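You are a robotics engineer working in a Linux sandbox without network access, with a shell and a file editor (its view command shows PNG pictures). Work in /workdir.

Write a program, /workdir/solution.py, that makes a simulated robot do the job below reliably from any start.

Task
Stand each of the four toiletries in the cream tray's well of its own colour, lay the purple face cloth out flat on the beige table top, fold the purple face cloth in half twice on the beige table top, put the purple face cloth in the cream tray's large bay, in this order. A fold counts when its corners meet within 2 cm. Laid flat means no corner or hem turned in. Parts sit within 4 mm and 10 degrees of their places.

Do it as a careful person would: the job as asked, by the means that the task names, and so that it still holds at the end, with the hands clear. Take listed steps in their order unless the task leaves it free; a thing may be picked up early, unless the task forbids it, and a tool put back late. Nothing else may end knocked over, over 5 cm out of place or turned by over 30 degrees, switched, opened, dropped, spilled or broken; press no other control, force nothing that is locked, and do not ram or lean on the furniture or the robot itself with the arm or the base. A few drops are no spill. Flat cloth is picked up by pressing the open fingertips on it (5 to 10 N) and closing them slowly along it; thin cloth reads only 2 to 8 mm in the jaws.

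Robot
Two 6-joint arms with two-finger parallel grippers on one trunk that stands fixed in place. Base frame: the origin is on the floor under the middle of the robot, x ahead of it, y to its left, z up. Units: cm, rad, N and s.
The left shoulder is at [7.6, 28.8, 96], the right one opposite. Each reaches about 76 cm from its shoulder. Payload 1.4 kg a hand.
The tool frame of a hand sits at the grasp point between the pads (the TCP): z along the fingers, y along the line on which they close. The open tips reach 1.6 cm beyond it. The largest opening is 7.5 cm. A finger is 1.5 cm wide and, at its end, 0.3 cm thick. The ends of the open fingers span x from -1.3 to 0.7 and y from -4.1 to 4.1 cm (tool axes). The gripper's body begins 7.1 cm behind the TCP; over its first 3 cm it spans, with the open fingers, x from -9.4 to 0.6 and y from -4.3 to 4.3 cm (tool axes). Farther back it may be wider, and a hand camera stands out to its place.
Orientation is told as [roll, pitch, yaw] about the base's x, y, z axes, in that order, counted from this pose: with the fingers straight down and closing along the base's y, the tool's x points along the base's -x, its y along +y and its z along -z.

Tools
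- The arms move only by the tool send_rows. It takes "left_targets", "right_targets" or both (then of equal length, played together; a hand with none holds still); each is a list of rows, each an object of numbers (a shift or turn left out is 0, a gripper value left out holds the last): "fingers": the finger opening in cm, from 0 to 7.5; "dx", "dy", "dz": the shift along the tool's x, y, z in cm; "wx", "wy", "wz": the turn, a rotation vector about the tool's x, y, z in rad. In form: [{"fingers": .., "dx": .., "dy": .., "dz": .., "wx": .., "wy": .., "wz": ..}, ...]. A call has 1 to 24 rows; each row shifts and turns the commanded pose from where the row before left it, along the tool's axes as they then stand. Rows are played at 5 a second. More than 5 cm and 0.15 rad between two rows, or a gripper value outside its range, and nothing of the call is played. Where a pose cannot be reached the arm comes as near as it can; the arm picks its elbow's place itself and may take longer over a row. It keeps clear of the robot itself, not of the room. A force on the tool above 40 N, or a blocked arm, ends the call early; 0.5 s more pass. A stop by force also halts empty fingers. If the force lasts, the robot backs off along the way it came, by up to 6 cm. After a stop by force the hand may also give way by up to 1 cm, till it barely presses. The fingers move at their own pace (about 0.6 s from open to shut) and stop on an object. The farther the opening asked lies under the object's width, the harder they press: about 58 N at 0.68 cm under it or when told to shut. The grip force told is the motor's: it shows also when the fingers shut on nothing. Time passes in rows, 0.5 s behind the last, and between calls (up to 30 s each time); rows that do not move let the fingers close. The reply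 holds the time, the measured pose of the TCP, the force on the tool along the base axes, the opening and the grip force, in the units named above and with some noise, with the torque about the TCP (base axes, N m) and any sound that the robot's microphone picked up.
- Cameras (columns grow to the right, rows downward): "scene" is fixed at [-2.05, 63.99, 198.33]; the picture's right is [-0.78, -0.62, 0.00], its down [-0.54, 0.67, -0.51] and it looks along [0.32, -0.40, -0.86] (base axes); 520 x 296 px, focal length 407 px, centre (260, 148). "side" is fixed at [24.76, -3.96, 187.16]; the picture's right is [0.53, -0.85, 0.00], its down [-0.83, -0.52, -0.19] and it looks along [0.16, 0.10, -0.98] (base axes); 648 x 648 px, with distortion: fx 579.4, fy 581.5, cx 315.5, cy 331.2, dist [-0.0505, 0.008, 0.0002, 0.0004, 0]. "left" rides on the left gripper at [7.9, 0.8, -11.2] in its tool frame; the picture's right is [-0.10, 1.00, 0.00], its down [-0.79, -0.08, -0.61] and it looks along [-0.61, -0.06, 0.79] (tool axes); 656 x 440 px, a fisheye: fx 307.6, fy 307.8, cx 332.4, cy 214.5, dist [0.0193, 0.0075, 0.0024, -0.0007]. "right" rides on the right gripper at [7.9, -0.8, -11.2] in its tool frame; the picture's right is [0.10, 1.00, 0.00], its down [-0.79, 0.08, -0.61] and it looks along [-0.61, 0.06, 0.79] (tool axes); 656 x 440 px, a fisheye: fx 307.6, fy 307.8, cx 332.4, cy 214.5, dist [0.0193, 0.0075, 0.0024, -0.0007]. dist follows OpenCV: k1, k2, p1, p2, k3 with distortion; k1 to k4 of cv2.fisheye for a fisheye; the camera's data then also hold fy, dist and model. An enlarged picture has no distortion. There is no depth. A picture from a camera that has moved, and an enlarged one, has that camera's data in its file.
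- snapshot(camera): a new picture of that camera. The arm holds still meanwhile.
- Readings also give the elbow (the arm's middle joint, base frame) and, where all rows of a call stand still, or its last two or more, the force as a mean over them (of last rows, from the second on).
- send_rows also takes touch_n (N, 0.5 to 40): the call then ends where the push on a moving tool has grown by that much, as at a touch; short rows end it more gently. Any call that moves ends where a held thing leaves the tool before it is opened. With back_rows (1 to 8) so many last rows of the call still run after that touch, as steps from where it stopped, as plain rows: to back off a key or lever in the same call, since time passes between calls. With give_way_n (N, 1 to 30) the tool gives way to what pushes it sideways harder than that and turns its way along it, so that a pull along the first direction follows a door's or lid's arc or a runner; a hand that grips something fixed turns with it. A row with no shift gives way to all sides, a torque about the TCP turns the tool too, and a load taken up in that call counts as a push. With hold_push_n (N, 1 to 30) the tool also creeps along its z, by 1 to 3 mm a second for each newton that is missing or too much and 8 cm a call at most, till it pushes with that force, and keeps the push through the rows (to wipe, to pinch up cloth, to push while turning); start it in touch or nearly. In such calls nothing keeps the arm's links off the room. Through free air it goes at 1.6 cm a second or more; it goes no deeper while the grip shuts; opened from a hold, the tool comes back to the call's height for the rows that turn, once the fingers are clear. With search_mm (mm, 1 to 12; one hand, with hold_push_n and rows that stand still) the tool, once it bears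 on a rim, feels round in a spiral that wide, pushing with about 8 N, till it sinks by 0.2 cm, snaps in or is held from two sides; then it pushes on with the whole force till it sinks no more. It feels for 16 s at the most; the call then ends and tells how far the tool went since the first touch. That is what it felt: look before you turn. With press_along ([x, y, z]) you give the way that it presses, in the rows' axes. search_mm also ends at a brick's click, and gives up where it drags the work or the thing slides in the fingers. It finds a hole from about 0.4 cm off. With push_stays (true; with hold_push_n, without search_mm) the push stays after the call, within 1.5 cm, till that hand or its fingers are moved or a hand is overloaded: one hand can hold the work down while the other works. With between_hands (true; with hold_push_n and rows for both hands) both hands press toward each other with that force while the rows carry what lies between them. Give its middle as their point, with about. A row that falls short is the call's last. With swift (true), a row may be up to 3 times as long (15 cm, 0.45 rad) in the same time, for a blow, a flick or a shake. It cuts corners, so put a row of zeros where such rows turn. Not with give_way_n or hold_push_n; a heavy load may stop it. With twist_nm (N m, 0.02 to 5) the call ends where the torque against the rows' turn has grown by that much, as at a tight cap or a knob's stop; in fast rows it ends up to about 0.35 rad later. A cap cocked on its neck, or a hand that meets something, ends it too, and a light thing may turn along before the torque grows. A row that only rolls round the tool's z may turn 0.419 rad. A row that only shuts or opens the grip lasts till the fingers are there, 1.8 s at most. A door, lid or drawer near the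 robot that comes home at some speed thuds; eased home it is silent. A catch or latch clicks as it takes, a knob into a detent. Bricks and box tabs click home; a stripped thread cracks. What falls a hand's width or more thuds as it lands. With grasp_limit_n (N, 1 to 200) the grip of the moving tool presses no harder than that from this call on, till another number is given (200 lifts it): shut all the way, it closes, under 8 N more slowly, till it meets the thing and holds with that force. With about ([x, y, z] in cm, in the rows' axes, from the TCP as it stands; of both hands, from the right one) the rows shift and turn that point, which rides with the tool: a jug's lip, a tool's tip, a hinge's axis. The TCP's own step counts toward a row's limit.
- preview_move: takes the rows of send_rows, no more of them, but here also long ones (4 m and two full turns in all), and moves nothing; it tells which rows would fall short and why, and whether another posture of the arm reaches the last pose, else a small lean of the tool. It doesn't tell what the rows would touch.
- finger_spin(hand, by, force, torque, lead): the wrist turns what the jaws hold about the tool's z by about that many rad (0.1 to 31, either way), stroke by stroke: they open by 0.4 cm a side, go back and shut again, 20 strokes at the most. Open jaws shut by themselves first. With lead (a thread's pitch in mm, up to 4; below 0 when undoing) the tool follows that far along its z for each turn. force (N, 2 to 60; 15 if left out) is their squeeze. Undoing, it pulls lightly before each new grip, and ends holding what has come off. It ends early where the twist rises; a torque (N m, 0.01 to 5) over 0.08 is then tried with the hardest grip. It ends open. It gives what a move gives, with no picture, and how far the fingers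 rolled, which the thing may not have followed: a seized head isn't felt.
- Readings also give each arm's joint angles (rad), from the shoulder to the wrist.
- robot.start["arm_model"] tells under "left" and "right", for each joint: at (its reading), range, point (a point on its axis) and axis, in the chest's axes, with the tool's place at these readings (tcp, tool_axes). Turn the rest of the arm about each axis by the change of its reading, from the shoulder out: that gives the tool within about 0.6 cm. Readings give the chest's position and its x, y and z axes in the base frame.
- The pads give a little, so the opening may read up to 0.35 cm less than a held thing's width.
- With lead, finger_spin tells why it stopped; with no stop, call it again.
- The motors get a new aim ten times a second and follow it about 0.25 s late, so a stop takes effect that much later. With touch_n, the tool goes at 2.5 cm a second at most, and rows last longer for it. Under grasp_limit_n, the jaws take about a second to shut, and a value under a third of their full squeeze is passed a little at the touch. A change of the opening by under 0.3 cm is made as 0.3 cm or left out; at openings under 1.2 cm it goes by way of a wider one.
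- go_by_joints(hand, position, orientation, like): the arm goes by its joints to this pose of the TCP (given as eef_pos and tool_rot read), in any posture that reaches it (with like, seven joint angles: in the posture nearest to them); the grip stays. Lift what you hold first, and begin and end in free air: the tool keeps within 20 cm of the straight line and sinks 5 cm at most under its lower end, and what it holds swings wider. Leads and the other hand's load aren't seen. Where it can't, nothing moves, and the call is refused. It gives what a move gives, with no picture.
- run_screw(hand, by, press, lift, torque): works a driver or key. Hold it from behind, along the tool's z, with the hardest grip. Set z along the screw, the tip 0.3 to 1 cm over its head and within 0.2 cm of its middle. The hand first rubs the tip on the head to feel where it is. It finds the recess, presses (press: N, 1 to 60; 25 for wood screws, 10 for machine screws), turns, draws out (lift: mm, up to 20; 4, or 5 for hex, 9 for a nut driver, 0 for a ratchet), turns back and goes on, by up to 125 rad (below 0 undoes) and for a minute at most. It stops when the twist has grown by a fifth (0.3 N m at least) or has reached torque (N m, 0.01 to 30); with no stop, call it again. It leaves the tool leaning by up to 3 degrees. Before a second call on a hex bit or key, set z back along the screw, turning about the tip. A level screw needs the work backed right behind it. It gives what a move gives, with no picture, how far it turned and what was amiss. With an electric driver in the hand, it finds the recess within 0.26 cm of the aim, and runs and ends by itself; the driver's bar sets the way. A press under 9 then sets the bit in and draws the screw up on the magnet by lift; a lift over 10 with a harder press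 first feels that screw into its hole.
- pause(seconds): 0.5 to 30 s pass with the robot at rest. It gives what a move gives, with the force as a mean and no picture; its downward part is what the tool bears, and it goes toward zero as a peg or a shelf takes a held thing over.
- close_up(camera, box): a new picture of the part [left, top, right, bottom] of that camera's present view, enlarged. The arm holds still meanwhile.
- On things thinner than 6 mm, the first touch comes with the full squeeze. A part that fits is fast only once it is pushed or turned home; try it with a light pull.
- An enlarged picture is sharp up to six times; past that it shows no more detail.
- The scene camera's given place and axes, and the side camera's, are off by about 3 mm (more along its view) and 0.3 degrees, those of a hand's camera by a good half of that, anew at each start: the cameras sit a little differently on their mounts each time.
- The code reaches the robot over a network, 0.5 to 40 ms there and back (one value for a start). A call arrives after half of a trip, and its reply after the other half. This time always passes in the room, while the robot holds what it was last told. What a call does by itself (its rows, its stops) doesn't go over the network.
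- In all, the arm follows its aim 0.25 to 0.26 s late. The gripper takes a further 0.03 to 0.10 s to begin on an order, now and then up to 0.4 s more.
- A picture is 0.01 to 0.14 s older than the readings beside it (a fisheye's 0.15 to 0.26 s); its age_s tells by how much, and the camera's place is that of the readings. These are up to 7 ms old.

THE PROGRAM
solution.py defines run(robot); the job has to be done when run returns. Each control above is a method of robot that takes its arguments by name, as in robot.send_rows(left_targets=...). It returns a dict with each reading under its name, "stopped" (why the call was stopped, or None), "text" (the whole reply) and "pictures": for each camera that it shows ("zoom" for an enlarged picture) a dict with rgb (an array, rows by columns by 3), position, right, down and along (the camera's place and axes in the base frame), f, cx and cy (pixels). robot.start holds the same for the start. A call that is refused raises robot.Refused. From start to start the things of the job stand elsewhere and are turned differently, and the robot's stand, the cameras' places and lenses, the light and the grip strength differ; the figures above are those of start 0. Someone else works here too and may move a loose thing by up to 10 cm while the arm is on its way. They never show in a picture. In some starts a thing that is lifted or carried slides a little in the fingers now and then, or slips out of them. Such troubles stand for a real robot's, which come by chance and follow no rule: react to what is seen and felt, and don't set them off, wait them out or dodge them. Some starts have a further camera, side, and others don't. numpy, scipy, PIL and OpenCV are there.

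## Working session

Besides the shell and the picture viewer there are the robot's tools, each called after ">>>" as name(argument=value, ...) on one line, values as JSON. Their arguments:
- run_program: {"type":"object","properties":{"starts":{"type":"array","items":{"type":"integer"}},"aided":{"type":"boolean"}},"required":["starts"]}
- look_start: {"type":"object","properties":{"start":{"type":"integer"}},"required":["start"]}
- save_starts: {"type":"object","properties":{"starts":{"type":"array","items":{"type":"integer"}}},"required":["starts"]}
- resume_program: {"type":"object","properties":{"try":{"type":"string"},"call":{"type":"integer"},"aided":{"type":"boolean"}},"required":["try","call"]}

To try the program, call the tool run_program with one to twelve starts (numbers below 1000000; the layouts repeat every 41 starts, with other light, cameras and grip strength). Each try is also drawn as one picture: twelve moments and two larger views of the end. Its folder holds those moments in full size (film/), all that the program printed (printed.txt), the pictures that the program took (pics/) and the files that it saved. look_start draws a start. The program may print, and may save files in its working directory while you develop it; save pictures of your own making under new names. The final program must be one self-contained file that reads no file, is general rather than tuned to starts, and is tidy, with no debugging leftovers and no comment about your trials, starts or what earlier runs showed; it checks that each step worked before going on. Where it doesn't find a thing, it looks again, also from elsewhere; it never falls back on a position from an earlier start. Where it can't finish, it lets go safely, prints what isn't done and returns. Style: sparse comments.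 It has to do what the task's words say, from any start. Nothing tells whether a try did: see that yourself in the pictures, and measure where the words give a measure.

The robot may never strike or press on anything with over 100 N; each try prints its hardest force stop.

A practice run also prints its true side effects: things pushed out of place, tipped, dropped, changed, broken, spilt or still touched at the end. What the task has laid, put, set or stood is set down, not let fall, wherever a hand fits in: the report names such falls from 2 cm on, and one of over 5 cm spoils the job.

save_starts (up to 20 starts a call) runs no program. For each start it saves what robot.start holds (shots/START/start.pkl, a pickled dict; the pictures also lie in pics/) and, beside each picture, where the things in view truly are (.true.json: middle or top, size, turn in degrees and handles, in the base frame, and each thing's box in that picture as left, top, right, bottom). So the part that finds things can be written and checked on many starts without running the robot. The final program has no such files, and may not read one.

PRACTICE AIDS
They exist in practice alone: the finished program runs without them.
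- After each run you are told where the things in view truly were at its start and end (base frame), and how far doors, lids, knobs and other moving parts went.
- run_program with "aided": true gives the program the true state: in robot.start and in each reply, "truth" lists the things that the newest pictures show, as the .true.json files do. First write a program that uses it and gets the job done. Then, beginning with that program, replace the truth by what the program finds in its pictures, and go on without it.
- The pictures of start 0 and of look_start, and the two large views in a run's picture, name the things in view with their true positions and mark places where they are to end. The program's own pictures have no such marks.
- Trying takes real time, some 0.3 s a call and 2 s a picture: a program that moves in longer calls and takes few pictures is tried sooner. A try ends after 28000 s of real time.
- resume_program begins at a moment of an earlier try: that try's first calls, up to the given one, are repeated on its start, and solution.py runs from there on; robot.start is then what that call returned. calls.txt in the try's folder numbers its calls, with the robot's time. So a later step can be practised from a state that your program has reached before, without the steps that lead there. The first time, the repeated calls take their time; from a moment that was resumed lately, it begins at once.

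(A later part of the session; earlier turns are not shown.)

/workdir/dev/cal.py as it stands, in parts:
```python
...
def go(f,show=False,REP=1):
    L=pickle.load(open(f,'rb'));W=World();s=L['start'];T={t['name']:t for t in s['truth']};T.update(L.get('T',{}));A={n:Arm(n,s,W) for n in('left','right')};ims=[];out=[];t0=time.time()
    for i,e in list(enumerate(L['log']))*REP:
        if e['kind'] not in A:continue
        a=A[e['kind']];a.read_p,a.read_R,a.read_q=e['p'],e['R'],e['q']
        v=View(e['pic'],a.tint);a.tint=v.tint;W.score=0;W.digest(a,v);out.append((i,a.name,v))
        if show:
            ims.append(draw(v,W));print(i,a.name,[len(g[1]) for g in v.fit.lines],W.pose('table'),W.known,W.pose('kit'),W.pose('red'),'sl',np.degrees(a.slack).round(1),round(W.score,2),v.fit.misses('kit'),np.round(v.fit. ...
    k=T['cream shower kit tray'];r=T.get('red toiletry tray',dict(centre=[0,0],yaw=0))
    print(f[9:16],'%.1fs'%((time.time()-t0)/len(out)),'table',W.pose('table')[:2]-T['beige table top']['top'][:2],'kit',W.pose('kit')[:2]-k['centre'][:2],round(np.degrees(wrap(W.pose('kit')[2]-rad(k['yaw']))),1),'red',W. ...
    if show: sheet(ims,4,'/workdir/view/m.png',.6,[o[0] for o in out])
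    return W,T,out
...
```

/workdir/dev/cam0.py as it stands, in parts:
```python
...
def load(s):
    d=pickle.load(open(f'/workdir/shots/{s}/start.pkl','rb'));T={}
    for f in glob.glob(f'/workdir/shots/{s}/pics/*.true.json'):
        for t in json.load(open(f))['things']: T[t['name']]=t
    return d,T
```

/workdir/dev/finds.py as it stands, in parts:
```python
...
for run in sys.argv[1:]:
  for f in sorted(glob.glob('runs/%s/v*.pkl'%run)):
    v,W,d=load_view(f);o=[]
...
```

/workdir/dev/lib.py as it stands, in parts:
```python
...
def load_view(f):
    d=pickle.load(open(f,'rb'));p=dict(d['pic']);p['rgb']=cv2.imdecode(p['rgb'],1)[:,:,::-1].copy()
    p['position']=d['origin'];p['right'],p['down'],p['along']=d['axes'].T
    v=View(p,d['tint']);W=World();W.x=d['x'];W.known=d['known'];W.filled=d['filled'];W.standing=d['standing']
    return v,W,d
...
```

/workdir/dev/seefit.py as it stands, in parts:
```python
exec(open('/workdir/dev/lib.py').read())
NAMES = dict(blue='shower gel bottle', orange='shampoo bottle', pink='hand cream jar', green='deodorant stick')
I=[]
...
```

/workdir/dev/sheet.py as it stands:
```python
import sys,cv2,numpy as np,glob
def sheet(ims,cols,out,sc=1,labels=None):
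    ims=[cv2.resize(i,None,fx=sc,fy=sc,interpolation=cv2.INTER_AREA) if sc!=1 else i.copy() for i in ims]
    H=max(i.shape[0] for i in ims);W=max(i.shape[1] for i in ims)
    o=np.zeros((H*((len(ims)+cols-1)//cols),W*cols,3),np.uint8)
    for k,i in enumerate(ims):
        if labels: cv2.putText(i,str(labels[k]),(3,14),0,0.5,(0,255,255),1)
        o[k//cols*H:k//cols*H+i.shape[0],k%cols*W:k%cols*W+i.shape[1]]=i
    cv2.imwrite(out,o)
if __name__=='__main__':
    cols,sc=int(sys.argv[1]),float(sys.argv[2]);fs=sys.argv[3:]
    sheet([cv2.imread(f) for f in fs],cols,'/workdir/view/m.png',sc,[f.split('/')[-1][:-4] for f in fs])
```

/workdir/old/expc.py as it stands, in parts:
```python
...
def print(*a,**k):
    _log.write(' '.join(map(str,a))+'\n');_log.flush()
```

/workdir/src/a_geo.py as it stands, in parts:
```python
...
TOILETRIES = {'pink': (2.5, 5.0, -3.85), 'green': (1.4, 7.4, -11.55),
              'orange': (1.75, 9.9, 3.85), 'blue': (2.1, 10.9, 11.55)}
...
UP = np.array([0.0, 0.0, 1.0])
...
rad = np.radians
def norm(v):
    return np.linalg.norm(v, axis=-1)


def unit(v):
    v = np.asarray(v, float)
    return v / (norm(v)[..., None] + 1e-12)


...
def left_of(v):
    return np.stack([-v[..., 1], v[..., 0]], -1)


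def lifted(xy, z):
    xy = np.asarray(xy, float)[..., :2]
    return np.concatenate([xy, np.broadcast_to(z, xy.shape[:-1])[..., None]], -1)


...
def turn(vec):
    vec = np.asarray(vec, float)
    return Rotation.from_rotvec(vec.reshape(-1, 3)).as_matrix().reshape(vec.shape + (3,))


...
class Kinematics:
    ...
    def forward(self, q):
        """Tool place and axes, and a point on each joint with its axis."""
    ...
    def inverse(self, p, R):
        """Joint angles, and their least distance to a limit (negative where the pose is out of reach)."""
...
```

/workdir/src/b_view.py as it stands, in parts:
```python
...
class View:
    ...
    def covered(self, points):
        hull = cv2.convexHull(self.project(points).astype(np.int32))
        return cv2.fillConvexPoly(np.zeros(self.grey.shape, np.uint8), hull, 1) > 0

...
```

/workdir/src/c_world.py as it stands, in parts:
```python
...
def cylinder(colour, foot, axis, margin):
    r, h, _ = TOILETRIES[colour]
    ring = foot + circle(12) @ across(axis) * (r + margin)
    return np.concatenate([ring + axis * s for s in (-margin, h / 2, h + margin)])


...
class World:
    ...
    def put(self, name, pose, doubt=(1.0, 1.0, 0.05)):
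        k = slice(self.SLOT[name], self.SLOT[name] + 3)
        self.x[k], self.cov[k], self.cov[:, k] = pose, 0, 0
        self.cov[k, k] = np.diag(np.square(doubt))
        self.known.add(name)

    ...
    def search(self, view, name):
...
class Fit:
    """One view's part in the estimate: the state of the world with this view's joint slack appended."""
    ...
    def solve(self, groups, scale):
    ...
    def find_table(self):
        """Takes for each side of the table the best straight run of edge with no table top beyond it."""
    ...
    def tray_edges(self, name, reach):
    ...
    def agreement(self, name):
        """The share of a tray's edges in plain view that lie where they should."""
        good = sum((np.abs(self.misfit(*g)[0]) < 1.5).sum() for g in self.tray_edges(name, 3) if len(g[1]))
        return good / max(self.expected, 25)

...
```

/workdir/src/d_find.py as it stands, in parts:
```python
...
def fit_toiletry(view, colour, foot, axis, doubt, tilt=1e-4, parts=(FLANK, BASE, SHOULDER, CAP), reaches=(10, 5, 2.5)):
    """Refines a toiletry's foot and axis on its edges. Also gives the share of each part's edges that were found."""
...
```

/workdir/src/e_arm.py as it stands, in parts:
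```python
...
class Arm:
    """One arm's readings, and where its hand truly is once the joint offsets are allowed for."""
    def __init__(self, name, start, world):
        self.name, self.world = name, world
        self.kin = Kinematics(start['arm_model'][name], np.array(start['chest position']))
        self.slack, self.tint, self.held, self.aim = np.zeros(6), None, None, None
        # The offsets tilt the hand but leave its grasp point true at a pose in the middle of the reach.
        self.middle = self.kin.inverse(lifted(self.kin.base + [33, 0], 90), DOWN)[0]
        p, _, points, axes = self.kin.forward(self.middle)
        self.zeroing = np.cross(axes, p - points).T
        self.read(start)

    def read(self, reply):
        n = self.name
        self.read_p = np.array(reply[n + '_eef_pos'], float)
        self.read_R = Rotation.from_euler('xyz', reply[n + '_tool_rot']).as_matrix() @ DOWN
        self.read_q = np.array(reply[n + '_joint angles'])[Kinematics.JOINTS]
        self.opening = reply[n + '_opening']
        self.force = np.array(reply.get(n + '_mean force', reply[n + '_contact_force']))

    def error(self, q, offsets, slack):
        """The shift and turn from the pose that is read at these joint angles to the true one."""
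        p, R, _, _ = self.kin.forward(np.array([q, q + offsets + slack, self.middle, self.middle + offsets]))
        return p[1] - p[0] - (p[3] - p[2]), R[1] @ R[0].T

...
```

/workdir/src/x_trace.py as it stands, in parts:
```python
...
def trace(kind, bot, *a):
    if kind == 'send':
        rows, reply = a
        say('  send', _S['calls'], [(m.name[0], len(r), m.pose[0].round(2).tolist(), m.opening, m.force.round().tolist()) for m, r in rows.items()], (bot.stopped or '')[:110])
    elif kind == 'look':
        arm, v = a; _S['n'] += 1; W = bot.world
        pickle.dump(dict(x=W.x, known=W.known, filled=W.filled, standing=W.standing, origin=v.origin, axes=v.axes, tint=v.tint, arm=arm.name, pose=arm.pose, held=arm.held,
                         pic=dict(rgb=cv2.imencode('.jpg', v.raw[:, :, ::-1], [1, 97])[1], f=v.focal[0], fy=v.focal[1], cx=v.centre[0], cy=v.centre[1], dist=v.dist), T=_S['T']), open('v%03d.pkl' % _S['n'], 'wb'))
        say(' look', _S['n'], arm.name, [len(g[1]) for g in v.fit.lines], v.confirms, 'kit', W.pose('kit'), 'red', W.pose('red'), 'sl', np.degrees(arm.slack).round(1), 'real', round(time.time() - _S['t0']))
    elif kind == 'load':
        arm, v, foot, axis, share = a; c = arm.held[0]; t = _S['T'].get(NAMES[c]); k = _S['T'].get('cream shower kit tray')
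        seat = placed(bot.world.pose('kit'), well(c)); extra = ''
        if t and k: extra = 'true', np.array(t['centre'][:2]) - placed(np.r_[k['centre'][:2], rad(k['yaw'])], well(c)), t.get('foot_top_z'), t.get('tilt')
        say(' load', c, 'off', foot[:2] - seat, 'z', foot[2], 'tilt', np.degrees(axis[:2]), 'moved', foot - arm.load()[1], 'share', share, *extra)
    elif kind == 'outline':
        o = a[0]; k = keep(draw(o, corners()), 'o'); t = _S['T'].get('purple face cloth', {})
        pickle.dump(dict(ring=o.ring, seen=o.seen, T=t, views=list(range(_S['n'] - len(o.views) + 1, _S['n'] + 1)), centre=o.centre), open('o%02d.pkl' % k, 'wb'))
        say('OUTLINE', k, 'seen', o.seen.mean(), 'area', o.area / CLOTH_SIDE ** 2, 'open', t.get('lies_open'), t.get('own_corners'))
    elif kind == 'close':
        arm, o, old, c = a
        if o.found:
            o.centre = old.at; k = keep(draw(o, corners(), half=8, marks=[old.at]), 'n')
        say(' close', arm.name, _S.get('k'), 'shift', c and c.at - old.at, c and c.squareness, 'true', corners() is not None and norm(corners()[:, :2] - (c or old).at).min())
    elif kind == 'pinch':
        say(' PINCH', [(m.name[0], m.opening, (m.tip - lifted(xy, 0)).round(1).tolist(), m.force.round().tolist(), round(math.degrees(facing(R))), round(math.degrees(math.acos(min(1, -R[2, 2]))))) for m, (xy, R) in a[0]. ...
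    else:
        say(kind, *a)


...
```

View /workdir/view/m.png

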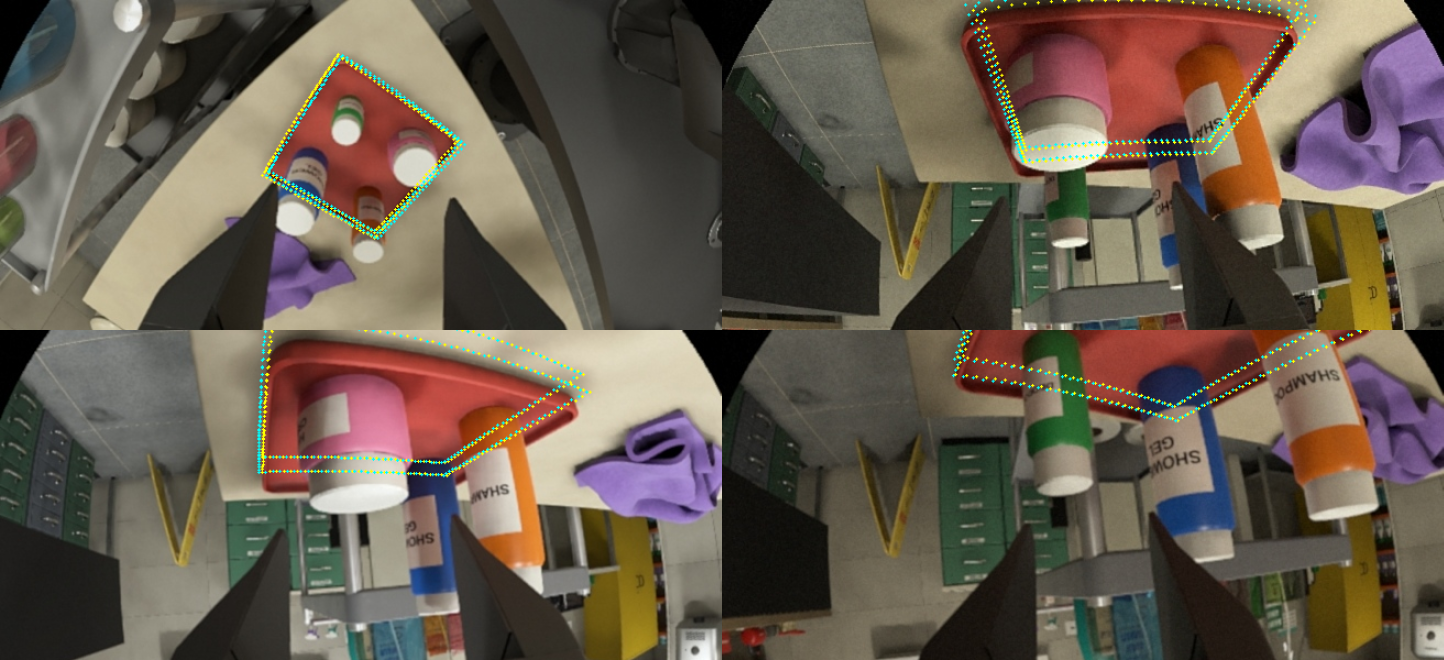

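```bash
cd /workdir && ls runs/017_start10/pics | head -5; ls runs/017_start10/pics | wc -l; cat runs/017_start10/pics/$(ls runs/017_start10/pics | grep json | sed -n 9p) | head -c 700; echo; head -12 runs/017_start10/calls.txt | cut -c1-200; cat dev/cam0.py; python3 - <<'EOF'
import pickle
d=pickle.load(open('/workdir/runs/017_start10/v009.pkl','rb'));print({k:v for k,v in d['T'].items() if 'table' in k})
EOF
```

```text
000_left.json
000_left.png
000_right.json
000_right.png
000_scene.json
70
{"position": [31.58, 44.17, 109.35], "right": [0.7031, 0.7002, 0.1243], "down": [0.4718, -0.5901, 0.6551], "along": [0.5321, -0.402, -0.7452], "f": 307.6, "cx": 332.4, "cy": 214.5, "fy": 307.8, "dist": [0.0193, 0.0075, 0.0024, -0.0007], "model": "fisheye", "age_s": 0.235}
1 1.0 s send_rows
2 3.9 s send_rows
3 3.9 s snapshot
4 4.7 s snapshot
5 8.1 s send_rows
6 8.1 s snapshot
7 9.0 s snapshot
8 13.8 s send_rows
9 13.8 s snapshot
10 14.4 s snapshot
11 18.8 s send_rows
12 18.8 s snapshot
import numpy as np,cv2,pickle,json,glob
def project(c,P):
    d=np.asarray(P,float)-c['position'];x,y,z=d@c['right'],d@c['down'],d@c['along']
    m=c.get('model');f=c['f'];fy=c.get('fy',f)
    if m=='fisheye':
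        r=np.hypot(x,y)+1e-9;t=np.arctan2(r,z);k=c['dist'];t2=t*t
        s=t*(1+t2*(k[0]+t2*(k[1]+t2*(k[2]+t2*k[3]))))/r;a,b=x*s,y*s
    else:
        z=np.maximum(z,1e-3);a,b=x/z,y/z
        if m=='radial':
            k=c['dist'];r2=a*a+b*b;s=1+r2*(k[0]+r2*(k[1]+r2*k[4]))
            a,b=a*s+2*k[2]*a*b+k[3]*(r2+2*a*a),b*s+k[2]*(r2+2*b*b)+2*k[3]*a*b
    return np.stack([c['cx']+f*a,c['cy']+fy*b],-1)
def top(c,x0,x1,y0,y1,z,s):
    X,Y=np.meshgrid(np.arange(x1,x0,-1/s),np.arange(y1,y0,-1/s),indexing='ij')
    uv=project(c,np.stack([X,Y,np.full_like(X,z)],-1)).astype(np.float32)
    return cv2.remap(c['rgb'],uv[...,0],uv[...,1],cv2.INTER_LINEAR)
def load(s):
    d=pickle.load(open(f'/workdir/shots/{s}/start.pkl','rb'));T={}
    for f in glob.glob(f'/workdir/shots/{s}/pics/*.true.json'):
        for t in json.load(open(f))['things']: T[t['name']]=t
    return d,T
{'beige table top': {'name': 'beige table top', 'top': [59.5, 18.0, 74.0], 'size': [121.0, 79.0], 'yaw': -90.0}}
```

```bash
cd /workdir && cat >> dev/lib.py <<'EOF'


def raw_view(f):
    """view with its read pose, arm with its readings, and the saved record"""
    import re,os
    v,W,d=load_view(f);run=os.path.dirname(f);n=int(f[-7:-4])
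    line=[l for l in open(run+'/log.txt') if ' look %d '%n in l][0];sl=np.radians(np.array(re.search(r'sl \[(.*?)\]',line).group(1).split(),float))
    start=pickle.load(open('/workdir/shots/%d/start.pkl'%(int(run.split('start')[1])%41),'rb'));arm=Arm(d['arm'],start,W);k=W.SLOT[d['arm']];x=W.x
    arm.slack=sl;p,R=d['pose'];arm.read_p,arm.read_R=p,R
    for _ in range(3):
        arm.read_q=arm.kin.inverse(arm.read_p,arm.read_R)[0];s,r=arm.error(arm.read_q,x[k:k+6],sl);arm.read_p,arm.read_R=p-s,r.T@R
    v.read_origin=arm.read_p+arm.read_R@(R.T@(v.origin-p)-x[k+9:k+12]);v.read_axes=arm.read_R@turn(x[k+6:k+9]).T@R.T@v.axes
    arm.held=d['held'];return v,arm,W,d
EOF
cat > dev/post.py <<'EOF'
exec(open('/workdir/dev/lib.py').read())
import os
NAMES = dict(blue='shower gel bottle', orange='shampoo bottle', pink='hand cream jar', green='deodorant stick')
out=[]
for run in sys.argv[2:]:
  fs=sorted(glob.glob('runs/%s/v*.pkl'%run));last=pickle.load(open(fs[-1],'rb'))
  for f in fs:
    v,arm,W,d=raw_view(f);T=d['T'];k=W.SLOT[arm.name]
    W.x=last['x'].copy();W.cov=np.eye(33)*1e-8;W.map=lambda v:None;W.search=lambda *a:None
    W.put('table',[*T['beige table top']['top'][:2],0],(.05,.05,1e-4))
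    for n,m in(('kit','cream shower kit tray'),('red','red toiletry tray')):W.put(n,[*T[m]['centre'][:2],rad(T[m]['yaw'])],(.03,.03,.005))
    W.SLACK=np.array([.01,.01,.01,.03,.03,.03]);W.standing={c:np.array(T[m]['centre'])-[0,0,TOILETRIES[c][1]/2] for c,m in NAMES.items()};arm.held=None
    for c,foot in W.standing.items():v.hidden|=v.covered(cylinder(c,foot,UP,.3))
    fit=Fit(W,arm,v);fit.find_table()
    for reach in(24,12,6,3):fit.solve(fit.lines+fit.tray_edges('kit',reach)+fit.tray_edges('red',reach),reach/4)
    ag=max(fit.agreement('kit'),fit.agreement('red'));sd=np.sqrt(np.diag(fit.cov)[-6:]);p,R=arm.pose
    pitch=np.array([0,*arm.kin.axis[1:4,1]*np.sign(arm.kin.axis[1,1]),0,0])
    out.append(dict(f=f,arm=arm.name,run=run,q=arm.read_q,off=W.x[k:k+6],sl=fit.x[-6:],sd=sd,ag=ag,R=R,p=p,held=d['held'] is not None,cov=fit.cov[-6:,-6:],motion=fit.motion[:,-6:]))
pickle.dump(out,open(sys.argv[1],'wb'))
EOF
(python3 dev/post.py /tmp/pa.pkl 017_start{6,10,11} 016_start{5,12} & python3 dev/post.py /tmp/pb.pkl 017_start{12,28,36} 016_start{13,27}; wait) 2>&1 | tail -5
python3 - <<'EOF'
exec(open('/workdir/dev/lib.py').read())
O=pickle.load(open('/tmp/pa.pkl','rb'))+pickle.load(open('/tmp/pb.pkl','rb'))
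rows=[]
for o in O:
    if o['ag']<.6:continue
    w=o['motion'][:3]@o['sl'];C=o['motion'][:3]@o['cov']@o['motion'][:3].T
    base=np.array([6,30 if o['arm']=='left' else -30]);h=unit(o['p'][:2]-base);ax=lifted(-left_of(h),0)
    lean=np.degrees(np.arctan2(o['R'][:2,2]@h,-o['R'][2,2]))
    if np.degrees(np.sqrt(ax@C@ax))<.5:rows.append((lean,np.degrees(w@ax),np.degrees(w@lifted(h,0)),np.degrees(w[2]),norm(o['p'][:2]-base),*o['q'][3:],o['f'][5:-4],o['arm'][0],o['held']))
rows.sort()
print(len(O),len(rows))
for lo in range(-10,60,5):
    r=np.array([x[:8] for x in rows if lo<=x[0]<lo+5])
    if len(r):print(lo,len(r),r[:,1:4].mean(0),r[:,1:4].std(0))
for x in rows:
    if np.abs(x[1:4]).max()>1.1:print(np.array(x[:8]),*x[8:])
EOF
```

```text
399 305
-10 1 [ 0.47 -0.15  0.39] [0. 0. 0.]
-5 54 [0.14 0.04 0.02] [0.19 0.28 0.22]
0 29 [ 0.35 -0.02 -0.05] [0.54 0.3  0.42]
5 46 [-0.01  0.06  0.13] [0.33 0.39 0.25]
10 30 [0.15 0.08 0.11] [0.26 0.28 0.19]
15 23 [0.05 0.05 0.09] [0.19 0.36 0.15]
20 22 [0.19 0.12 0.07] [0.31 0.31 0.38]
25 32 [-0.17 -0.07  0.16] [0.27 0.31 0.33]
30 43 [-0.14 -0.1   0.2 ] [0.27 0.26 0.23]
35 9 [-0.35 -0.19  0.3 ] [0.21 0.12 0.33]
40 7 [-0.22  0.03  0.09] [0.15 0.2  0.22]
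45 4 [-0.16 -0.07  0.5 ] [0.07 0.07 0.1 ]
50 4 [-0.24 -0.12  0.49] [0.11 0.03 0.08]
55 1 [-0.31 -0.11  0.4 ] [0. 0. 0.]
[ 0.36  1.51 -0.29 -1.06 42.12  1.01  1.61  0.03] 017_start12/v068 l False
[ 0.46  1.61  0.61 -0.79 39.78  0.93  1.61  0.04] 017_start12/v056 l False
[ 0.47  1.36 -0.13 -0.85 44.26  1.08  1.61  0.03] 017_start12/v072 l False
[ 0.64  1.87  0.3  -0.96 30.67  0.74  1.6   0.04] 017_start12/v060 l False
[29.   -0.24  0.22  1.2  57.12  0.54  1.28 -0.6 ] 016_start27/v020 l False
```

```bash
cd /workdir && python3 - <<'EOF'
exec(open('/workdir/dev/lib.py').read())
O=pickle.load(open('/tmp/pa.pkl','rb'))+pickle.load(open('/tmp/pb.pkl','rb'))
for o in O:
    w=o['motion'][:3]@o['sl'];C=o['motion'][:3]@o['cov']@o['motion'][:3].T
    base=np.array([6,30 if o['arm']=='left' else -30]);h=unit(o['p'][:2]-base);ax=lifted(-left_of(h),0)
    lean=np.degrees(np.arctan2(o['R'][:2,2]@h,-o['R'][2,2]))
    if lean>33:print(o['f'][5:-4],o['arm'][0],'lean %.0f ag %.1f sd %.1f'%(lean,o['ag'],np.degrees(np.sqrt(ax@C@ax))),'pitch %.1f'%np.degrees(w@ax),o['q'],np.degrees(o['sl']).round(1),int(o['held']))
EOF
```

```text
017_start6/v009 l lean 40 ag 0.1 sd 0.9 pitch -1.0 [1.1  0.98 1.08 0.38 1.55 0.04] [0.  0.2 0.1 0.6 0.4 0.1] 0
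017_start6/v015 r lean 35 ag 0.3 sd 0.4 pitch 0.2 [ 0.08 -0.24  2.65  0.14  2.01  0.62] [-0.  -0.   0.  -0.2 -0.1 -0. ] 0
017_start6/v016 r lean 39 ag 0.7 sd 0.2 pitch -0.6 [1.12 1.03 0.98 0.41 1.59 0.05] [-0.   0.1 -0.   0.5  0.1 -0.3] 1
017_start6/v017 r lean 40 ag 0.6 sd 0.2 pitch -0.5 [1.13 1.06 1.01 0.34 1.6  0.05] [-0.1  0.1  0.2  0.2  0.  -0.3] 1
017_start6/v018 r lean 41 ag 0.6 sd 0.2 pitch -0.6 [1.14 1.05 1.03 0.32 1.6  0.05] [-0.2  0.1  0.2  0.3 -0.1 -0.4] 1
017_start6/v019 r lean 40 ag 0.6 sd 0.2 pitch -0.6 [1.13 1.05 1.01 0.34 1.6  0.05] [-0.1  0.1  0.2  0.2  0.1 -0.3] 1
017_start6/v020 r lean 42 ag 0.6 sd 0.1 pitch -0.5 [1.13 1.   0.98 0.4  1.61 0.06] [-0.1  0.1  0.1  0.4  0.1 -0.3] 0
017_start6/v021 l lean 49 ag 0.4 sd 0.1 pitch -0.8 [0.99 0.98 1.   0.29 1.53 0.04] [ 0.   0.2  0.1  0.4  0.1 -0.7] 0
017_start6/v022 l lean 48 ag 0.8 sd 0.3 pitch -0.1 [-0.06  0.28  2.27 -0.22  1.28 -0.19] [-0.   0.  -0.1  0.1  0.3  0.4] 1
017_start6/v023 l lean 50 ag 0.8 sd 0.3 pitch -0.2 [-0.06  0.33  2.32 -0.37  1.28 -0.2 ] [-0.1  0.2 -0.1  0.   0.3  0.5] 1
017_start6/v024 l lean 50 ag 0.8 sd 0.2 pitch -0.1 [-0.06  0.32  2.33 -0.37  1.28 -0.19] [-0.   0.2 -0.2  0.   0.3  0.4] 1
017_start6/v025 l lean 50 ag 0.7 sd 0.2 pitch -0.1 [-0.06  0.32  2.33 -0.38  1.28 -0.19] [-0.1  0.3 -0.2  0.   0.3  0.4] 1
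017_start6/v026 l lean 51 ag 0.9 sd 0.3 pitch -0.2 [-0.06  0.21  2.29 -0.25  1.27 -0.19] [ 0.   0.1 -0.2  0.1  0.3  0.4] 0
017_start10/v009 l lean 40 ag 0.2 sd 1.2 pitch -1.1 [1.25 0.97 1.06 0.27 1.64 0.01] [-0.1  0.3  0.2  0.6  0.3  0.5] 0
017_start10/v010 l lean 45 ag 0.1 sd 0.9 pitch -1.7 [1.26 0.94 1.15 0.12 1.63 0.01] [-0.3  0.3  0.2  1.2  0.2 -0.5] 0
017_start10/v012 r lean 33 ag 0.7 sd 0.2 pitch -0.6 [ 1.06  1.06  0.88  0.62  1.41 -0.29] [ 0.2 -0.1  0.3  0.5  0.2 -0.4] 1
017_start10/v013 r lean 34 ag 0.6 sd 0.2 pitch -0.7 [ 1.07  1.07  0.93  0.54  1.41 -0.28] [-0.1 -0.   0.4  0.4 -0.1 -0.5] 1
017_start10/v014 r lean 35 ag 0.7 sd 0.2 pitch -0.6 [ 1.07  1.05  0.97  0.52  1.41 -0.28] [-0.1  0.   0.3  0.3  0.  -0.6] 1
017_start10/v015 r lean 34 ag 0.6 sd 0.2 pitch -0.5 [ 1.07  1.04  0.99  0.51  1.41 -0.28] [ 0.  -0.1  0.4  0.3 -0.1 -0.5] 1
017_start10/v016 r lean 36 ag 0.7 sd 0.1 pitch -0.6 [ 1.07  1.02  0.9   0.6   1.4  -0.29] [ 0.  -0.1  0.2  0.6  0.1 -0.6] 0
017_start10/v017 l lean 44 ag 0.4 sd 0.1 pitch -1.1 [1.11 0.88 1.08 0.26 1.63 0.01] [-0.2  0.2  0.2  0.8  0.2 -0.3] 0
017_start10/v018 l lean 43 ag 0.8 sd 0.2 pitch -0.1 [ 0.07  0.17  2.31 -0.21  1.38 -0.25] [ 0.2 -0.3  0.1  0.3  0.3  0.1] 1
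017_start10/v019 l lean 44 ag 0.8 sd 0.2 pitch -0.1 [ 0.08  0.22  2.36 -0.34  1.4  -0.25] [-0.  -0.4  0.2  0.3  0.3  0. ] 1
017_start10/v020 l lean 44 ag 0.9 sd 0.2 pitch -0.3 [ 0.08  0.22  2.35 -0.34  1.39 -0.25] [ 0.1 -0.3  0.1  0.5  0.3  0. ] 1
017_start10/v021 l lean 44 ag 0.9 sd 0.2 pitch -0.2 [ 0.08  0.22  2.35 -0.33  1.4  -0.25] [ 0.  -0.3  0.1  0.3  0.4  0. ] 1
017_start10/v022 l lean 46 ag 0.9 sd 0.3 pitch -0.2 [ 0.08  0.13  2.28 -0.21  1.38 -0.24] [-0.   0.1 -0.   0.1  0.2  0.2] 0
017_start11/v009 l lean 34 ag 0.2 sd 0.3 pitch -0.9 [1.08 0.99 1.04 0.51 1.57 0.  ] [ 0.1  0.5  0.2  0.1  0.4 -0.2] 0
017_start11/v010 l lean 34 ag 0.9 sd 0.2 pitch -0.1 [-0.12  0.75  1.5   0.3   1.59  0.01] [ 0.2 -0.1  0.1  0.2  0.3  0.4] 1
017_start11/v011 l lean 35 ag 0.9 sd 0.2 pitch -0.2 [-0.12  0.79  1.52  0.23  1.6   0.  ] [ 0.2  0.1  0.1 -0.   0.3  0.5] 1
017_start11/v012 l lean 34 ag 0.9 sd 0.2 pitch -0.1 [-0.13  0.81  1.47  0.26  1.58  0.  ] [ 0.4 -0.1  0.   0.2  0.4  0.5] 1
017_start11/v013 l lean 34 ag 0.9 sd 0.2 pitch -0.1 [-0.13  0.82  1.48  0.26  1.58  0.  ] [ 0.1 -0.2  0.1  0.2  0.1  0.4] 1
017_start11/v014 l lean 33 ag 0.9 sd 0.2 pitch -0.5 [-0.13  0.81  1.46  0.28  1.57  0.01] [ 0.2  0.4  0.1 -0.   0.4  0.6] 1
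017_start11/v015 l lean 34 ag 0.9 sd 0.2 pitch -0.1 [-0.13  0.81  1.46  0.28  1.57  0.01] [ 0.2 -0.1  0.   0.2  0.3  0.4] 1
017_start11/v016 l lean 33 ag 0.8 sd 0.2 pitch -0.0 [-0.13  0.82  1.46  0.28  1.58  0.  ] [ 0.1 -0.1 -0.   0.1  0.4  0.5] 1
017_start11/v026 l lean 50 ag 0.0 sd 1.9 pitch 0.0 [ 1.16  1.07  0.94  0.26  1.59 -0.  ] [0. 0. 0. 0. 0. 0.] 0
017_start11/v027 l lean 51 ag 0.0 sd 1.6 pitch 0.0 [0.99 0.93 1.08 0.25 1.58 0.  ] [-0. -0. -0. -0.  0. -0.] 0
017_start12/v037 l lean 33 ag 0.9 sd 0.2 pitch 0.1 [-0.71  0.76  1.39  0.37  1.61  0.02] [-0.   0.4 -0.4 -0.1 -0.3  0.3] 1
017_start12/v041 l lean 35 ag 0.9 sd 0.2 pitch 0.1 [-0.72  0.72  1.45  0.33  1.6   0.02] [-0.   0.5 -0.4 -0.2 -0.3  0.2] 1
017_start12/v042 l lean 34 ag 0.8 sd 0.2 pitch 0.1 [-0.71  0.71  1.48  0.33  1.61  0.02] [-0.1  0.5 -0.3 -0.3 -0.3  0.1] 1
017_start12/v043 l lean 34 ag 0.8 sd 0.3 pitch 0.0 [-0.72  0.71  1.48  0.33  1.6   0.02] [ 0.1  0.3 -0.3  0.  -0.3  0.1] 1
017_start12/v044 l lean 33 ag 0.8 sd 0.2 pitch 0.1 [-0.71  0.7   1.47  0.34  1.62  0.02] [-0.1  0.5 -0.4 -0.3 -0.3  0.1] 1
017_start12/v046 l lean 34 ag 0.9 sd 0.2 pitch 0.1 [-0.72  0.71  1.47  0.33  1.61  0.02] [ 0.1  0.5 -0.3 -0.3 -0.3  0.1] 1
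017_start12/v047 l lean 35 ag 0.8 sd 0.2 pitch 0.1 [-0.71  0.7   1.51  0.3   1.61  0.02] [-0.   0.4 -0.3 -0.1 -0.3  0.1] 1
017_start12/v048 l lean 34 ag 0.8 sd 0.3 pitch -0.0 [-0.72  0.7   1.51  0.3   1.6   0.01] [ 0.1  0.3 -0.3  0.  -0.2  0.1] 1
017_start12/v057 r lean 39 ag 0.2 sd 1.2 pitch -0.3 [0.5  1.02 1.05 0.41 1.53 0.07] [ 0.   0.1  0.   0.2  0.2 -0.3] 0
017_start28/v016 r lean 41 ag 0.0 sd 0.9 pitch -0.0 [ 0.07 -0.16  2.78 -0.14  2.05  0.53] [ 0.  0.  0.  0.  0. -0.] 0
017_start28/v017 r lean 39 ag 0.6 sd 0.2 pitch -0.2 [ 0.82  1.07  0.97  0.41  1.15 -0.49] [-0.1  0.   0.1  0.   0.2  0.3] 1
017_start28/v018 r lean 41 ag 0.5 sd 0.2 pitch -0.2 [ 0.82  1.09  1.    0.34  1.14 -0.5 ] [-0.1  0.1  0.  -0.1  0.2  0.2] 1
017_start28/v019 r lean 41 ag 0.5 sd 0.1 pitch -0.2 [ 0.82  1.08  1.01  0.34  1.15 -0.5 ] [-0.1  0.1  0.  -0.   0.3  0.2] 1
017_start28/v020 r lean 41 ag 0.5 sd 0.2 pitch -0.1 [ 0.83  1.07  1.02  0.32  1.17 -0.52] [-0.1  0.1  0.1 -0.1  0.2  0.2] 1
017_start28/v021 r lean 40 ag 0.5 sd 0.2 pitch -0.7 [ 0.83  1.09  1.01  0.33  1.17 -0.51] [-0.2  0.2  0.1  0.3  0.4  0.2] 1
017_start28/v022 r lean 42 ag 0.6 sd 0.1 pitch -0.2 [ 0.83  1.07  1.02  0.31  1.17 -0.51] [-0.1  0.1  0.  -0.   0.3  0.2] 1
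017_start28/v023 r lean 41 ag 0.5 sd 0.2 pitch -0.2 [ 0.83  1.07  1.04  0.3   1.19 -0.52] [-0.2  0.1 -0.   0.   0.1  0.1] 1
017_start28/v024 r lean 41 ag 0.5 sd 0.2 pitch -0.1 [ 0.84  1.08  1.02  0.31  1.2  -0.52] [-0.1  0.  -0.   0.   0.1  0.1] 1
017_start28/v025 r lean 43 ag 0.6 sd 0.1 pitch -0.3 [ 0.84  1.09  1.02  0.28  1.21 -0.53] [-0.1  0.1  0.1  0.   0.3  0.1] 1
017_start28/v026 r lean 42 ag 0.5 sd 0.2 pitch -0.1 [ 0.85  1.09  1.02  0.29  1.22 -0.53] [-0.2  0.   0.   0.   0.2  0.2] 1
017_start28/v027 r lean 42 ag 0.5 sd 0.2 pitch -0.2 [ 0.84  1.1   0.99  0.32  1.2  -0.52] [ 0.   0.1  0.  -0.1  0.2  0.2] 1
017_start28/v028 r lean 41 ag 0.6 sd 0.1 pitch -0.2 [ 0.84  1.11  0.97  0.33  1.2  -0.53] [ 0.2  0.1  0.  -0.   0.3  0.2] 1
017_start28/v029 r lean 43 ag 0.5 sd 0.2 pitch -0.2 [ 0.84  1.11  0.99  0.28  1.21 -0.53] [ 0.1  0.1  0.1 -0.1  0.3  0.2] 1
017_start28/v030 r lean 42 ag 0.6 sd 0.2 pitch -0.1 [ 0.85  1.1   1.    0.3   1.23 -0.53] [-0.1  0.   0.  -0.   0.4  0.2] 1
017_start28/v031 r lean 43 ag 0.6 sd 0.2 pitch -0.1 [ 0.86  1.11  0.99  0.3   1.23 -0.53] [-0.1  0.   0.  -0.   0.3  0.2] 1
017_start28/v032 r lean 43 ag 0.6 sd 0.2 pitch -0.1 [ 0.86  1.11  0.98  0.3   1.24 -0.54] [-0.1  0.1 -0.  -0.   0.2  0.2] 1
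017_start28/v033 r lean 44 ag 0.5 sd 0.2 pitch 0.0 [ 0.85  1.11  0.99  0.27  1.22 -0.54] [-0.1 -0.1  0.  -0.1  0.1  0.2] 1
017_start28/v034 r lean 43 ag 0.6 sd 0.2 pitch 0.0 [ 0.86  1.11  0.98  0.29  1.24 -0.53] [-0.1 -0.1  0.  -0.   0.   0.2] 1
017_start28/v035 r lean 42 ag 0.6 sd 0.2 pitch 0.1 [ 0.85  1.13  0.95  0.32  1.23 -0.53] [-0.2 -0.1 -0.  -0.1  0.1  0.3] 1
017_start28/v036 r lean 43 ag 0.6 sd 0.2 pitch 0.4 [ 0.85  1.14  0.94  0.32  1.21 -0.52] [-0.1 -0.2  0.  -0.2  0.   0.2] 1
017_start28/v064 r lean 35 ag 0.2 sd 1.1 pitch -0.1 [ 0.32  1.    1.03  0.48  1.56 -0.05] [ 0.   0.   0.   0.  -0.2 -0.1] 0
017_start36/v013 l lean 49 ag 0.5 sd 1.0 pitch -1.8 [1.13 1.13 0.9  0.33 1.53 0.02] [ 0.   0.4  0.3  1.   0.4 -0.5] 0
016_start13/v015 l lean 50 ag 0.0 sd 1.7 pitch -0.2 [1.15 1.   1.15 0.11 1.54 0.04] [0.1 0.  0.  0.2 0.  0.4] 0
016_start13/v017 l lean 49 ag 0.1 sd 0.7 pitch -1.2 [1.14 1.01 1.13 0.13 1.53 0.03] [ 0.1  0.2  0.2  0.8 -0.2 -0.4] 0
016_start13/v022 l lean 34 ag 0.8 sd 0.2 pitch -0.2 [ 0.01  0.5   1.98  0.29  0.67 -1.1 ] [-0.1 -0.1 -0.   0.2  0.5  0. ] 0
016_start27/v021 l lean 41 ag 0.6 sd 0.2 pitch -0.0 [ 0.69  0.41  1.84  0.13  1.56 -0.07] [ 0.  -0.3 -0.1  0.3 -0.2 -0.3] 0
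016_start27/v022 l lean 39 ag 0.9 sd 0.2 pitch -0.3 [-0.51  0.91  1.11  0.4   1.54 -0.09] [-0.1 -0.1  0.1  0.2  0.1  0.3] 1
016_start27/v023 l lean 40 ag 0.8 sd 0.2 pitch -0.1 [-0.51  0.94  1.14  0.32  1.56 -0.1 ] [-0.2  0.1  0.2 -0.2  0.1  0.4] 1
016_start27/v024 l lean 40 ag 0.9 sd 0.2 pitch -0.3 [-0.51  0.93  1.13  0.32  1.57 -0.1 ] [-0.2 -0.   0.1  0.2  0.3  0.4] 1
016_start27/v025 l lean 39 ag 0.8 sd 0.2 pitch -0.1 [-0.51  0.93  1.13  0.33  1.56 -0.1 ] [-0.2  0.1  0.2 -0.3  0.   0.4] 1
016_start27/v026 l lean 41 ag 0.9 sd 0.2 pitch -0.3 [-0.51  0.89  1.06  0.43  1.56 -0.11] [-0.2  0.1  0.1  0.  -0.2  0.2] 0
016_start27/v027 l lean 55 ag 0.0 sd 0.8 pitch 0.1 [ 0.79  0.5   1.81 -0.19  1.57 -0.08] [ 0.  -0.  -0.  -0.1 -0.  -0. ] 0
016_start27/v028 l lean 51 ag 0.6 sd 0.5 pitch -0.7 [-0.67  0.94  1.18  0.07  1.3  -0.28] [-0.2  0.   0.1  0.6  0.3 -0. ] 1
016_start27/v029 l lean 53 ag 0.5 sd 0.4 pitch -0.9 [-0.67  1.    1.12  0.05  1.29 -0.29] [-0.3  0.1  0.1  0.7 -0.1  0.2] 1
016_start27/v030 l lean 53 ag 0.7 sd 0.4 pitch -0.4 [-0.66  0.99  1.13  0.03  1.3  -0.29] [-0.1  0.3 -0.   0.1  0.2  0.3] 1
016_start27/v031 l lean 56 ag 0.7 sd 0.4 pitch -0.3 [-0.66  0.99  1.15 -0.03  1.3  -0.29] [-0.2  0.3  0.1 -0.1  0.1  0.2] 1
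016_start27/v032 l lean 52 ag 0.8 sd 0.3 pitch -0.2 [-0.66  1.01  1.09  0.09  1.3  -0.29] [-0.3  0.3  0.  -0.1  0.2  0.3] 1
016_start27/v033 l lean 54 ag 0.2 sd 0.5 pitch -0.5 [-0.66  0.96  1.02  0.17  1.3  -0.29] [-0.1  0.1  0.1  0.4  0.4  0.2] 0
```

```bash
cd /workdir && cat > dev/post2.py <<'EOF'
exec(open('/workdir/dev/lib.py').read())
NAMES = dict(blue='shower gel bottle', orange='shampoo bottle', pink='hand cream jar', green='deodorant stick')
for run in sys.argv[1:]:
  fs=sorted(glob.glob('runs/%s/v*.pkl'%run));last=pickle.load(open(fs[-1],'rb'))
  for f in fs:
    d=pickle.load(open(f,'rb'))
    if d['held'] or d['origin'][2]>97 or len(d['filled'])==4:continue
    v,arm,W,d=raw_view(f);T=d['T'];W.x=last['x'].copy();Fit(W,arm,v);o=[]
    h=unit(d['pose'][0][:2]-arm.kin.base)
    for c,m in NAMES.items():
        t=np.array(T[m]['centre'])-[0,0,TOILETRIES[c][1]/2]
        if norm(t[:2]-d['pose'][0][:2])>12 or c in W.filled:continue
        F=[fit_toiletry(v,c,t+a*lifted(h,0)+b*UP,UP,(1,1,1),1e-4,parts=(0,1,2)) for a in(0,.7) for b in(0,.7)]
        foot,_,sh=max(F,key=lambda F:F[2].sum());e=foot-t
        if sh[:3].min()>.4:o.append('%s d%.0f %s'%(c[0],norm(t-v.origin),np.round([e[:2]@h,e[:2]@left_of(h),e[2]],1)))
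    if o:print(f[9:-4],arm.name[0],'r%.0f lean%.0f q0 %.1f'%(norm(d['pose'][0][:2]-arm.kin.base),np.degrees(np.arctan2(d['pose'][1][:2,2]@h,-d['pose'][1][2,2])),arm.read_q[0]),*o)
EOF
python3 dev/post2.py 017_start{6,10,11,12,28,36} 016_start{5,12,13,27} | sort -k3 | cut -c1-150
```

```text
start10/v011 r r26 lean26 q0 0.0 b d23 [ 0.3 -0.2 -0.2] g d20 [ 0.3 -0.4 -0.6]
start13/v009 r r27 lean26 q0 -0.2 b d26 [ 0.1 -0.2 -0.1] g d21 [ 0.3 -0.5 -0.7]
start36/v009 r r27 lean31 q0 -0.2 b d25 [ 0.3 -0.1 -0.3] g d20 [ 0.4 -0.2 -0.6]
start6/v015 r r27 lean36 q0 0.1 b d25 [ 0.4 -0.1 -0.1] o d24 [ 0.3  0.  -0.1] g d20 [ 0.5 -0.2 -0.4]
start28/v016 r r27 lean41 q0 0.1 o d23 [ 0.2 -0.2 -0. ]
start28/v010 r r30 lean30 q0 -0.4 b d26 [ 0.2 -0.1 -0.1] g d20 [ 0.4 -0.  -0.5]
start28/v037 r r35 lean9 q0 -0.1 b d26 [ 0.2 -0.3 -0.4]
start6/v030 l r37 lean15 q0 0.7 b d25 [ 0.5 -0.2 -0.4]
start36/v026 l r39 lean29 q0 0.7 b d24 [ 0.6  0.  -0.2]
start28/v048 l r41 lean25 q0 0.8 b d25 [ 0.4  0.1 -0.4]
start13/v033 l r42 lean30 q0 0.8 b d24 [ 0.6 -0.1 -0.4]
start36/v016 r r44 lean10 q0 0.9 o d25 [ 0.4  0.3 -0.1]
start27/v015 l r44 lean30 q0 0.8 o d23 [ 0.4  0.2 -0.3]
start12/v011 l r46 lean10 q0 1.1 o d23 [ 0.3  0.1 -0. ] p d21 [ 0.1 -0.   0. ]
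start12/v025 l r46 lean10 q0 1.1 o d23 [ 0.3  0.1 -0.1]
start12/v029 l r46 lean10 q0 1.1 o d23 [ 0.3  0.1 -0.1] p d21 [ 0.1  0.  -0.1]
start12/v017 l r46 lean10 q0 1.1 o d23 [ 0.3 -0.  -0.1] p d20 [ 0.  -0.   0.1]
start12/v021 l r46 lean10 q0 1.1 o d23 [ 0.3 -0.  -0.1] p d21 [ 0.  -0.1  0.1]
start12/v019 l r46 lean10 q0 1.1 o d23 [ 0.4  0.  -0. ] p d21 [ 0.2 -0.  -0.1]
start12/v013 l r46 lean10 q0 1.1 o d23 [ 0.4  0.1 -0. ] p d20 [-0.   0.1  0.2]
start12/v015 l r46 lean10 q0 1.1 o d23 [ 0.4  0.1 -0. ] p d21 [ 0.1 -0.   0.1]
start12/v027 l r46 lean10 q0 1.1 o d23 [ 0.4  0.1 -0. ] p d21 [ 0.2  0.  -0.3]
start12/v031 l r46 lean10 q0 1.1 o d23 [ 0.4  0.1 -0. ] p d21 [0.  0.  0.2]
start12/v009 l r46 lean9 q0 1.1 o d22 [ 0.2  0.  -0.1] p d21 [-0.  -0.1 -0. ]
start12/v023 l r46 lean9 q0 1.1 o d23 [ 0.3 -0.  -0.1] p d21 [ 0.1 -0.1 -0.1]
start12/v009 l r46 lean9 q0 1.1 o d23 [-0.1  0.  -0. ] p d21 [-0.1 -0.1 -0.3]
start27/v021 l r49 lean41 q0 0.7 b d27 [ 0.7 -0.  -0.4]
start27/v009 l r50 lean25 q0 0.9 b d25 [ 0.4  0.3 -0.4] o d22 [ 0.   0.1 -0.2] g d22 [ 0.6  0.  -0.8]
start12/v024 l r51 lean20 q0 1.0 o d24 [ 0.1 -0.2 -0.2]
start5/v009 l r52 lean20 q0 1.2 o d23 [1.  0.1 0.2]
start5/v011 l r52 lean20 q0 1.2 o d23 [1.  0.1 0.2] p d21 [ 1.  -0.1 -0.2]
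start12/v019 l r53 lean25 q0 1.2 b d24 [ 0.1 -0.1  0.2] g d22 [ 0.5 -0.3 -0.5]
start11/v009 l r59 lean34 q0 1.1 p d19 [ 0.7  0.  -0.1]
start6/v009 l r61 lean40 q0 1.1 p d18 [ 0.9 -0.1  0.2]
start10/v009 l r62 lean41 q0 1.3 o d20 [ 0.7 -0.1  0.6] p d18 [ 1.1 -0.2  0.2]
start10/v010 l r62 lean45 q0 1.3 o d19 [ 0.7 -0.5  0.7] p d17 [ 1.1 -0.5  0.2]
start13/v017 l r64 lean49 q0 1.1 b d27 [0.9 0.1 0.5] o d22 [0.7 0.  0.4] p d17 [0.7 0.  0.2]
start11/v027 l r64 lean50 q0 1.0 g d24 [ 0.9 -0.6  0.4]
start13/v015 l r64 lean50 q0 1.1 o d22 [0.7 0.  0.4] p d17 [ 0.8 -0.   0. ]
start36/v013 l r66 lean50 q0 1.1 p d17 [ 1.1 -0.1  1.1]
```

```bash
cd /workdir && python3 - <<'EOF'
exec(open('/workdir/dev/lib.py').read())
O=pickle.load(open('/tmp/pa.pkl','rb'))+pickle.load(open('/tmp/pb.pkl','rb'))
start=pickle.load(open('/workdir/shots/0/start.pkl','rb'));K={n:Kinematics(start['arm_model'][n],np.array(start['chest position'])) for n in('left','right')}
def tau(o):
    k=K[o['arm']];p,R,P,A=k.forward(o['q']);c=p+R@[-2,0,-13]
    return np.cross(c-P,-UP*1.0).__mul__(A).sum(1)
keys=sorted({(o['run'],o['arm']) for o in O});P0=np.diag(1/np.square([.01,.01,.01,.03,.03,.03]));S=np.diag(np.square([.005,.003,.003,.003,.004,.004]))
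for name,f in (('linear',lambda t:np.diag(t)),('lin+sign',lambda t:np.c_[np.diag(t),np.diag(np.tanh(t/1.0))])):
  m=f(np.ones(6)).shape[1];n=m+6*len(keys);H=np.eye(n)*np.r_[[1.]*m,[1/.01**2]*(n-m)];g=np.zeros(n);c0=0;data=[]
  for o in O:
    if o['ag']<.5 or '017_start12' in o['f'] and o['q'][4]>1.59 and o['sl'][3]**2>1e-4:continue
    Hl=np.linalg.inv(o['cov'])-P0;gl=np.linalg.solve(o['cov'],o['sl'])
    M=np.linalg.inv(np.eye(6)+Hl@S);Hl,gl=M@Hl,M@gl
    A=np.zeros((6,n));A[:,:m]=f(tau(o));k=m+6*keys.index((o['run'],o['arm']));A[:,k:k+6]=np.eye(6)
    H+=A.T@Hl@A;g+=A.T@gl
  x=np.linalg.solve(H,g);sd=np.sqrt(np.diag(np.linalg.inv(H)));x0=np.linalg.solve(H[m:,m:],g[m:])
  print(name,'gain',g@x-g[m:]@x0);print(np.round(x[:m]*1e3,3),np.round(sd[:m]*1e3,3),sep='\n')
T=np.array([tau(o) for o in O]);print(T.min(0),T.max(0),T.mean(0))
EOF
```

```text
linear gain 117.68807945828655
[ 0.    0.21  0.17  0.41  1.6  -3.37]
[1000.      0.03    0.09    0.13    0.38    4.51]
lin+sign gain 148.39695154395793
[   0.      0.28    0.16    0.2     3.28  394.2     0.    -13.9     0.57    0.64   -2.9  -404.47]
[1000.      0.03    0.19    0.28    2.37  276.51 1000.      2.74    5.29    0.8     4.15  281.8 ]
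[ 0.   14.52 19.42 -2.83 -1.93 -0.23] [ 0.   54.82 32.89  8.27  1.99  0.35] [ 0.   39.42 25.79  1.59  0.    0.03]
```

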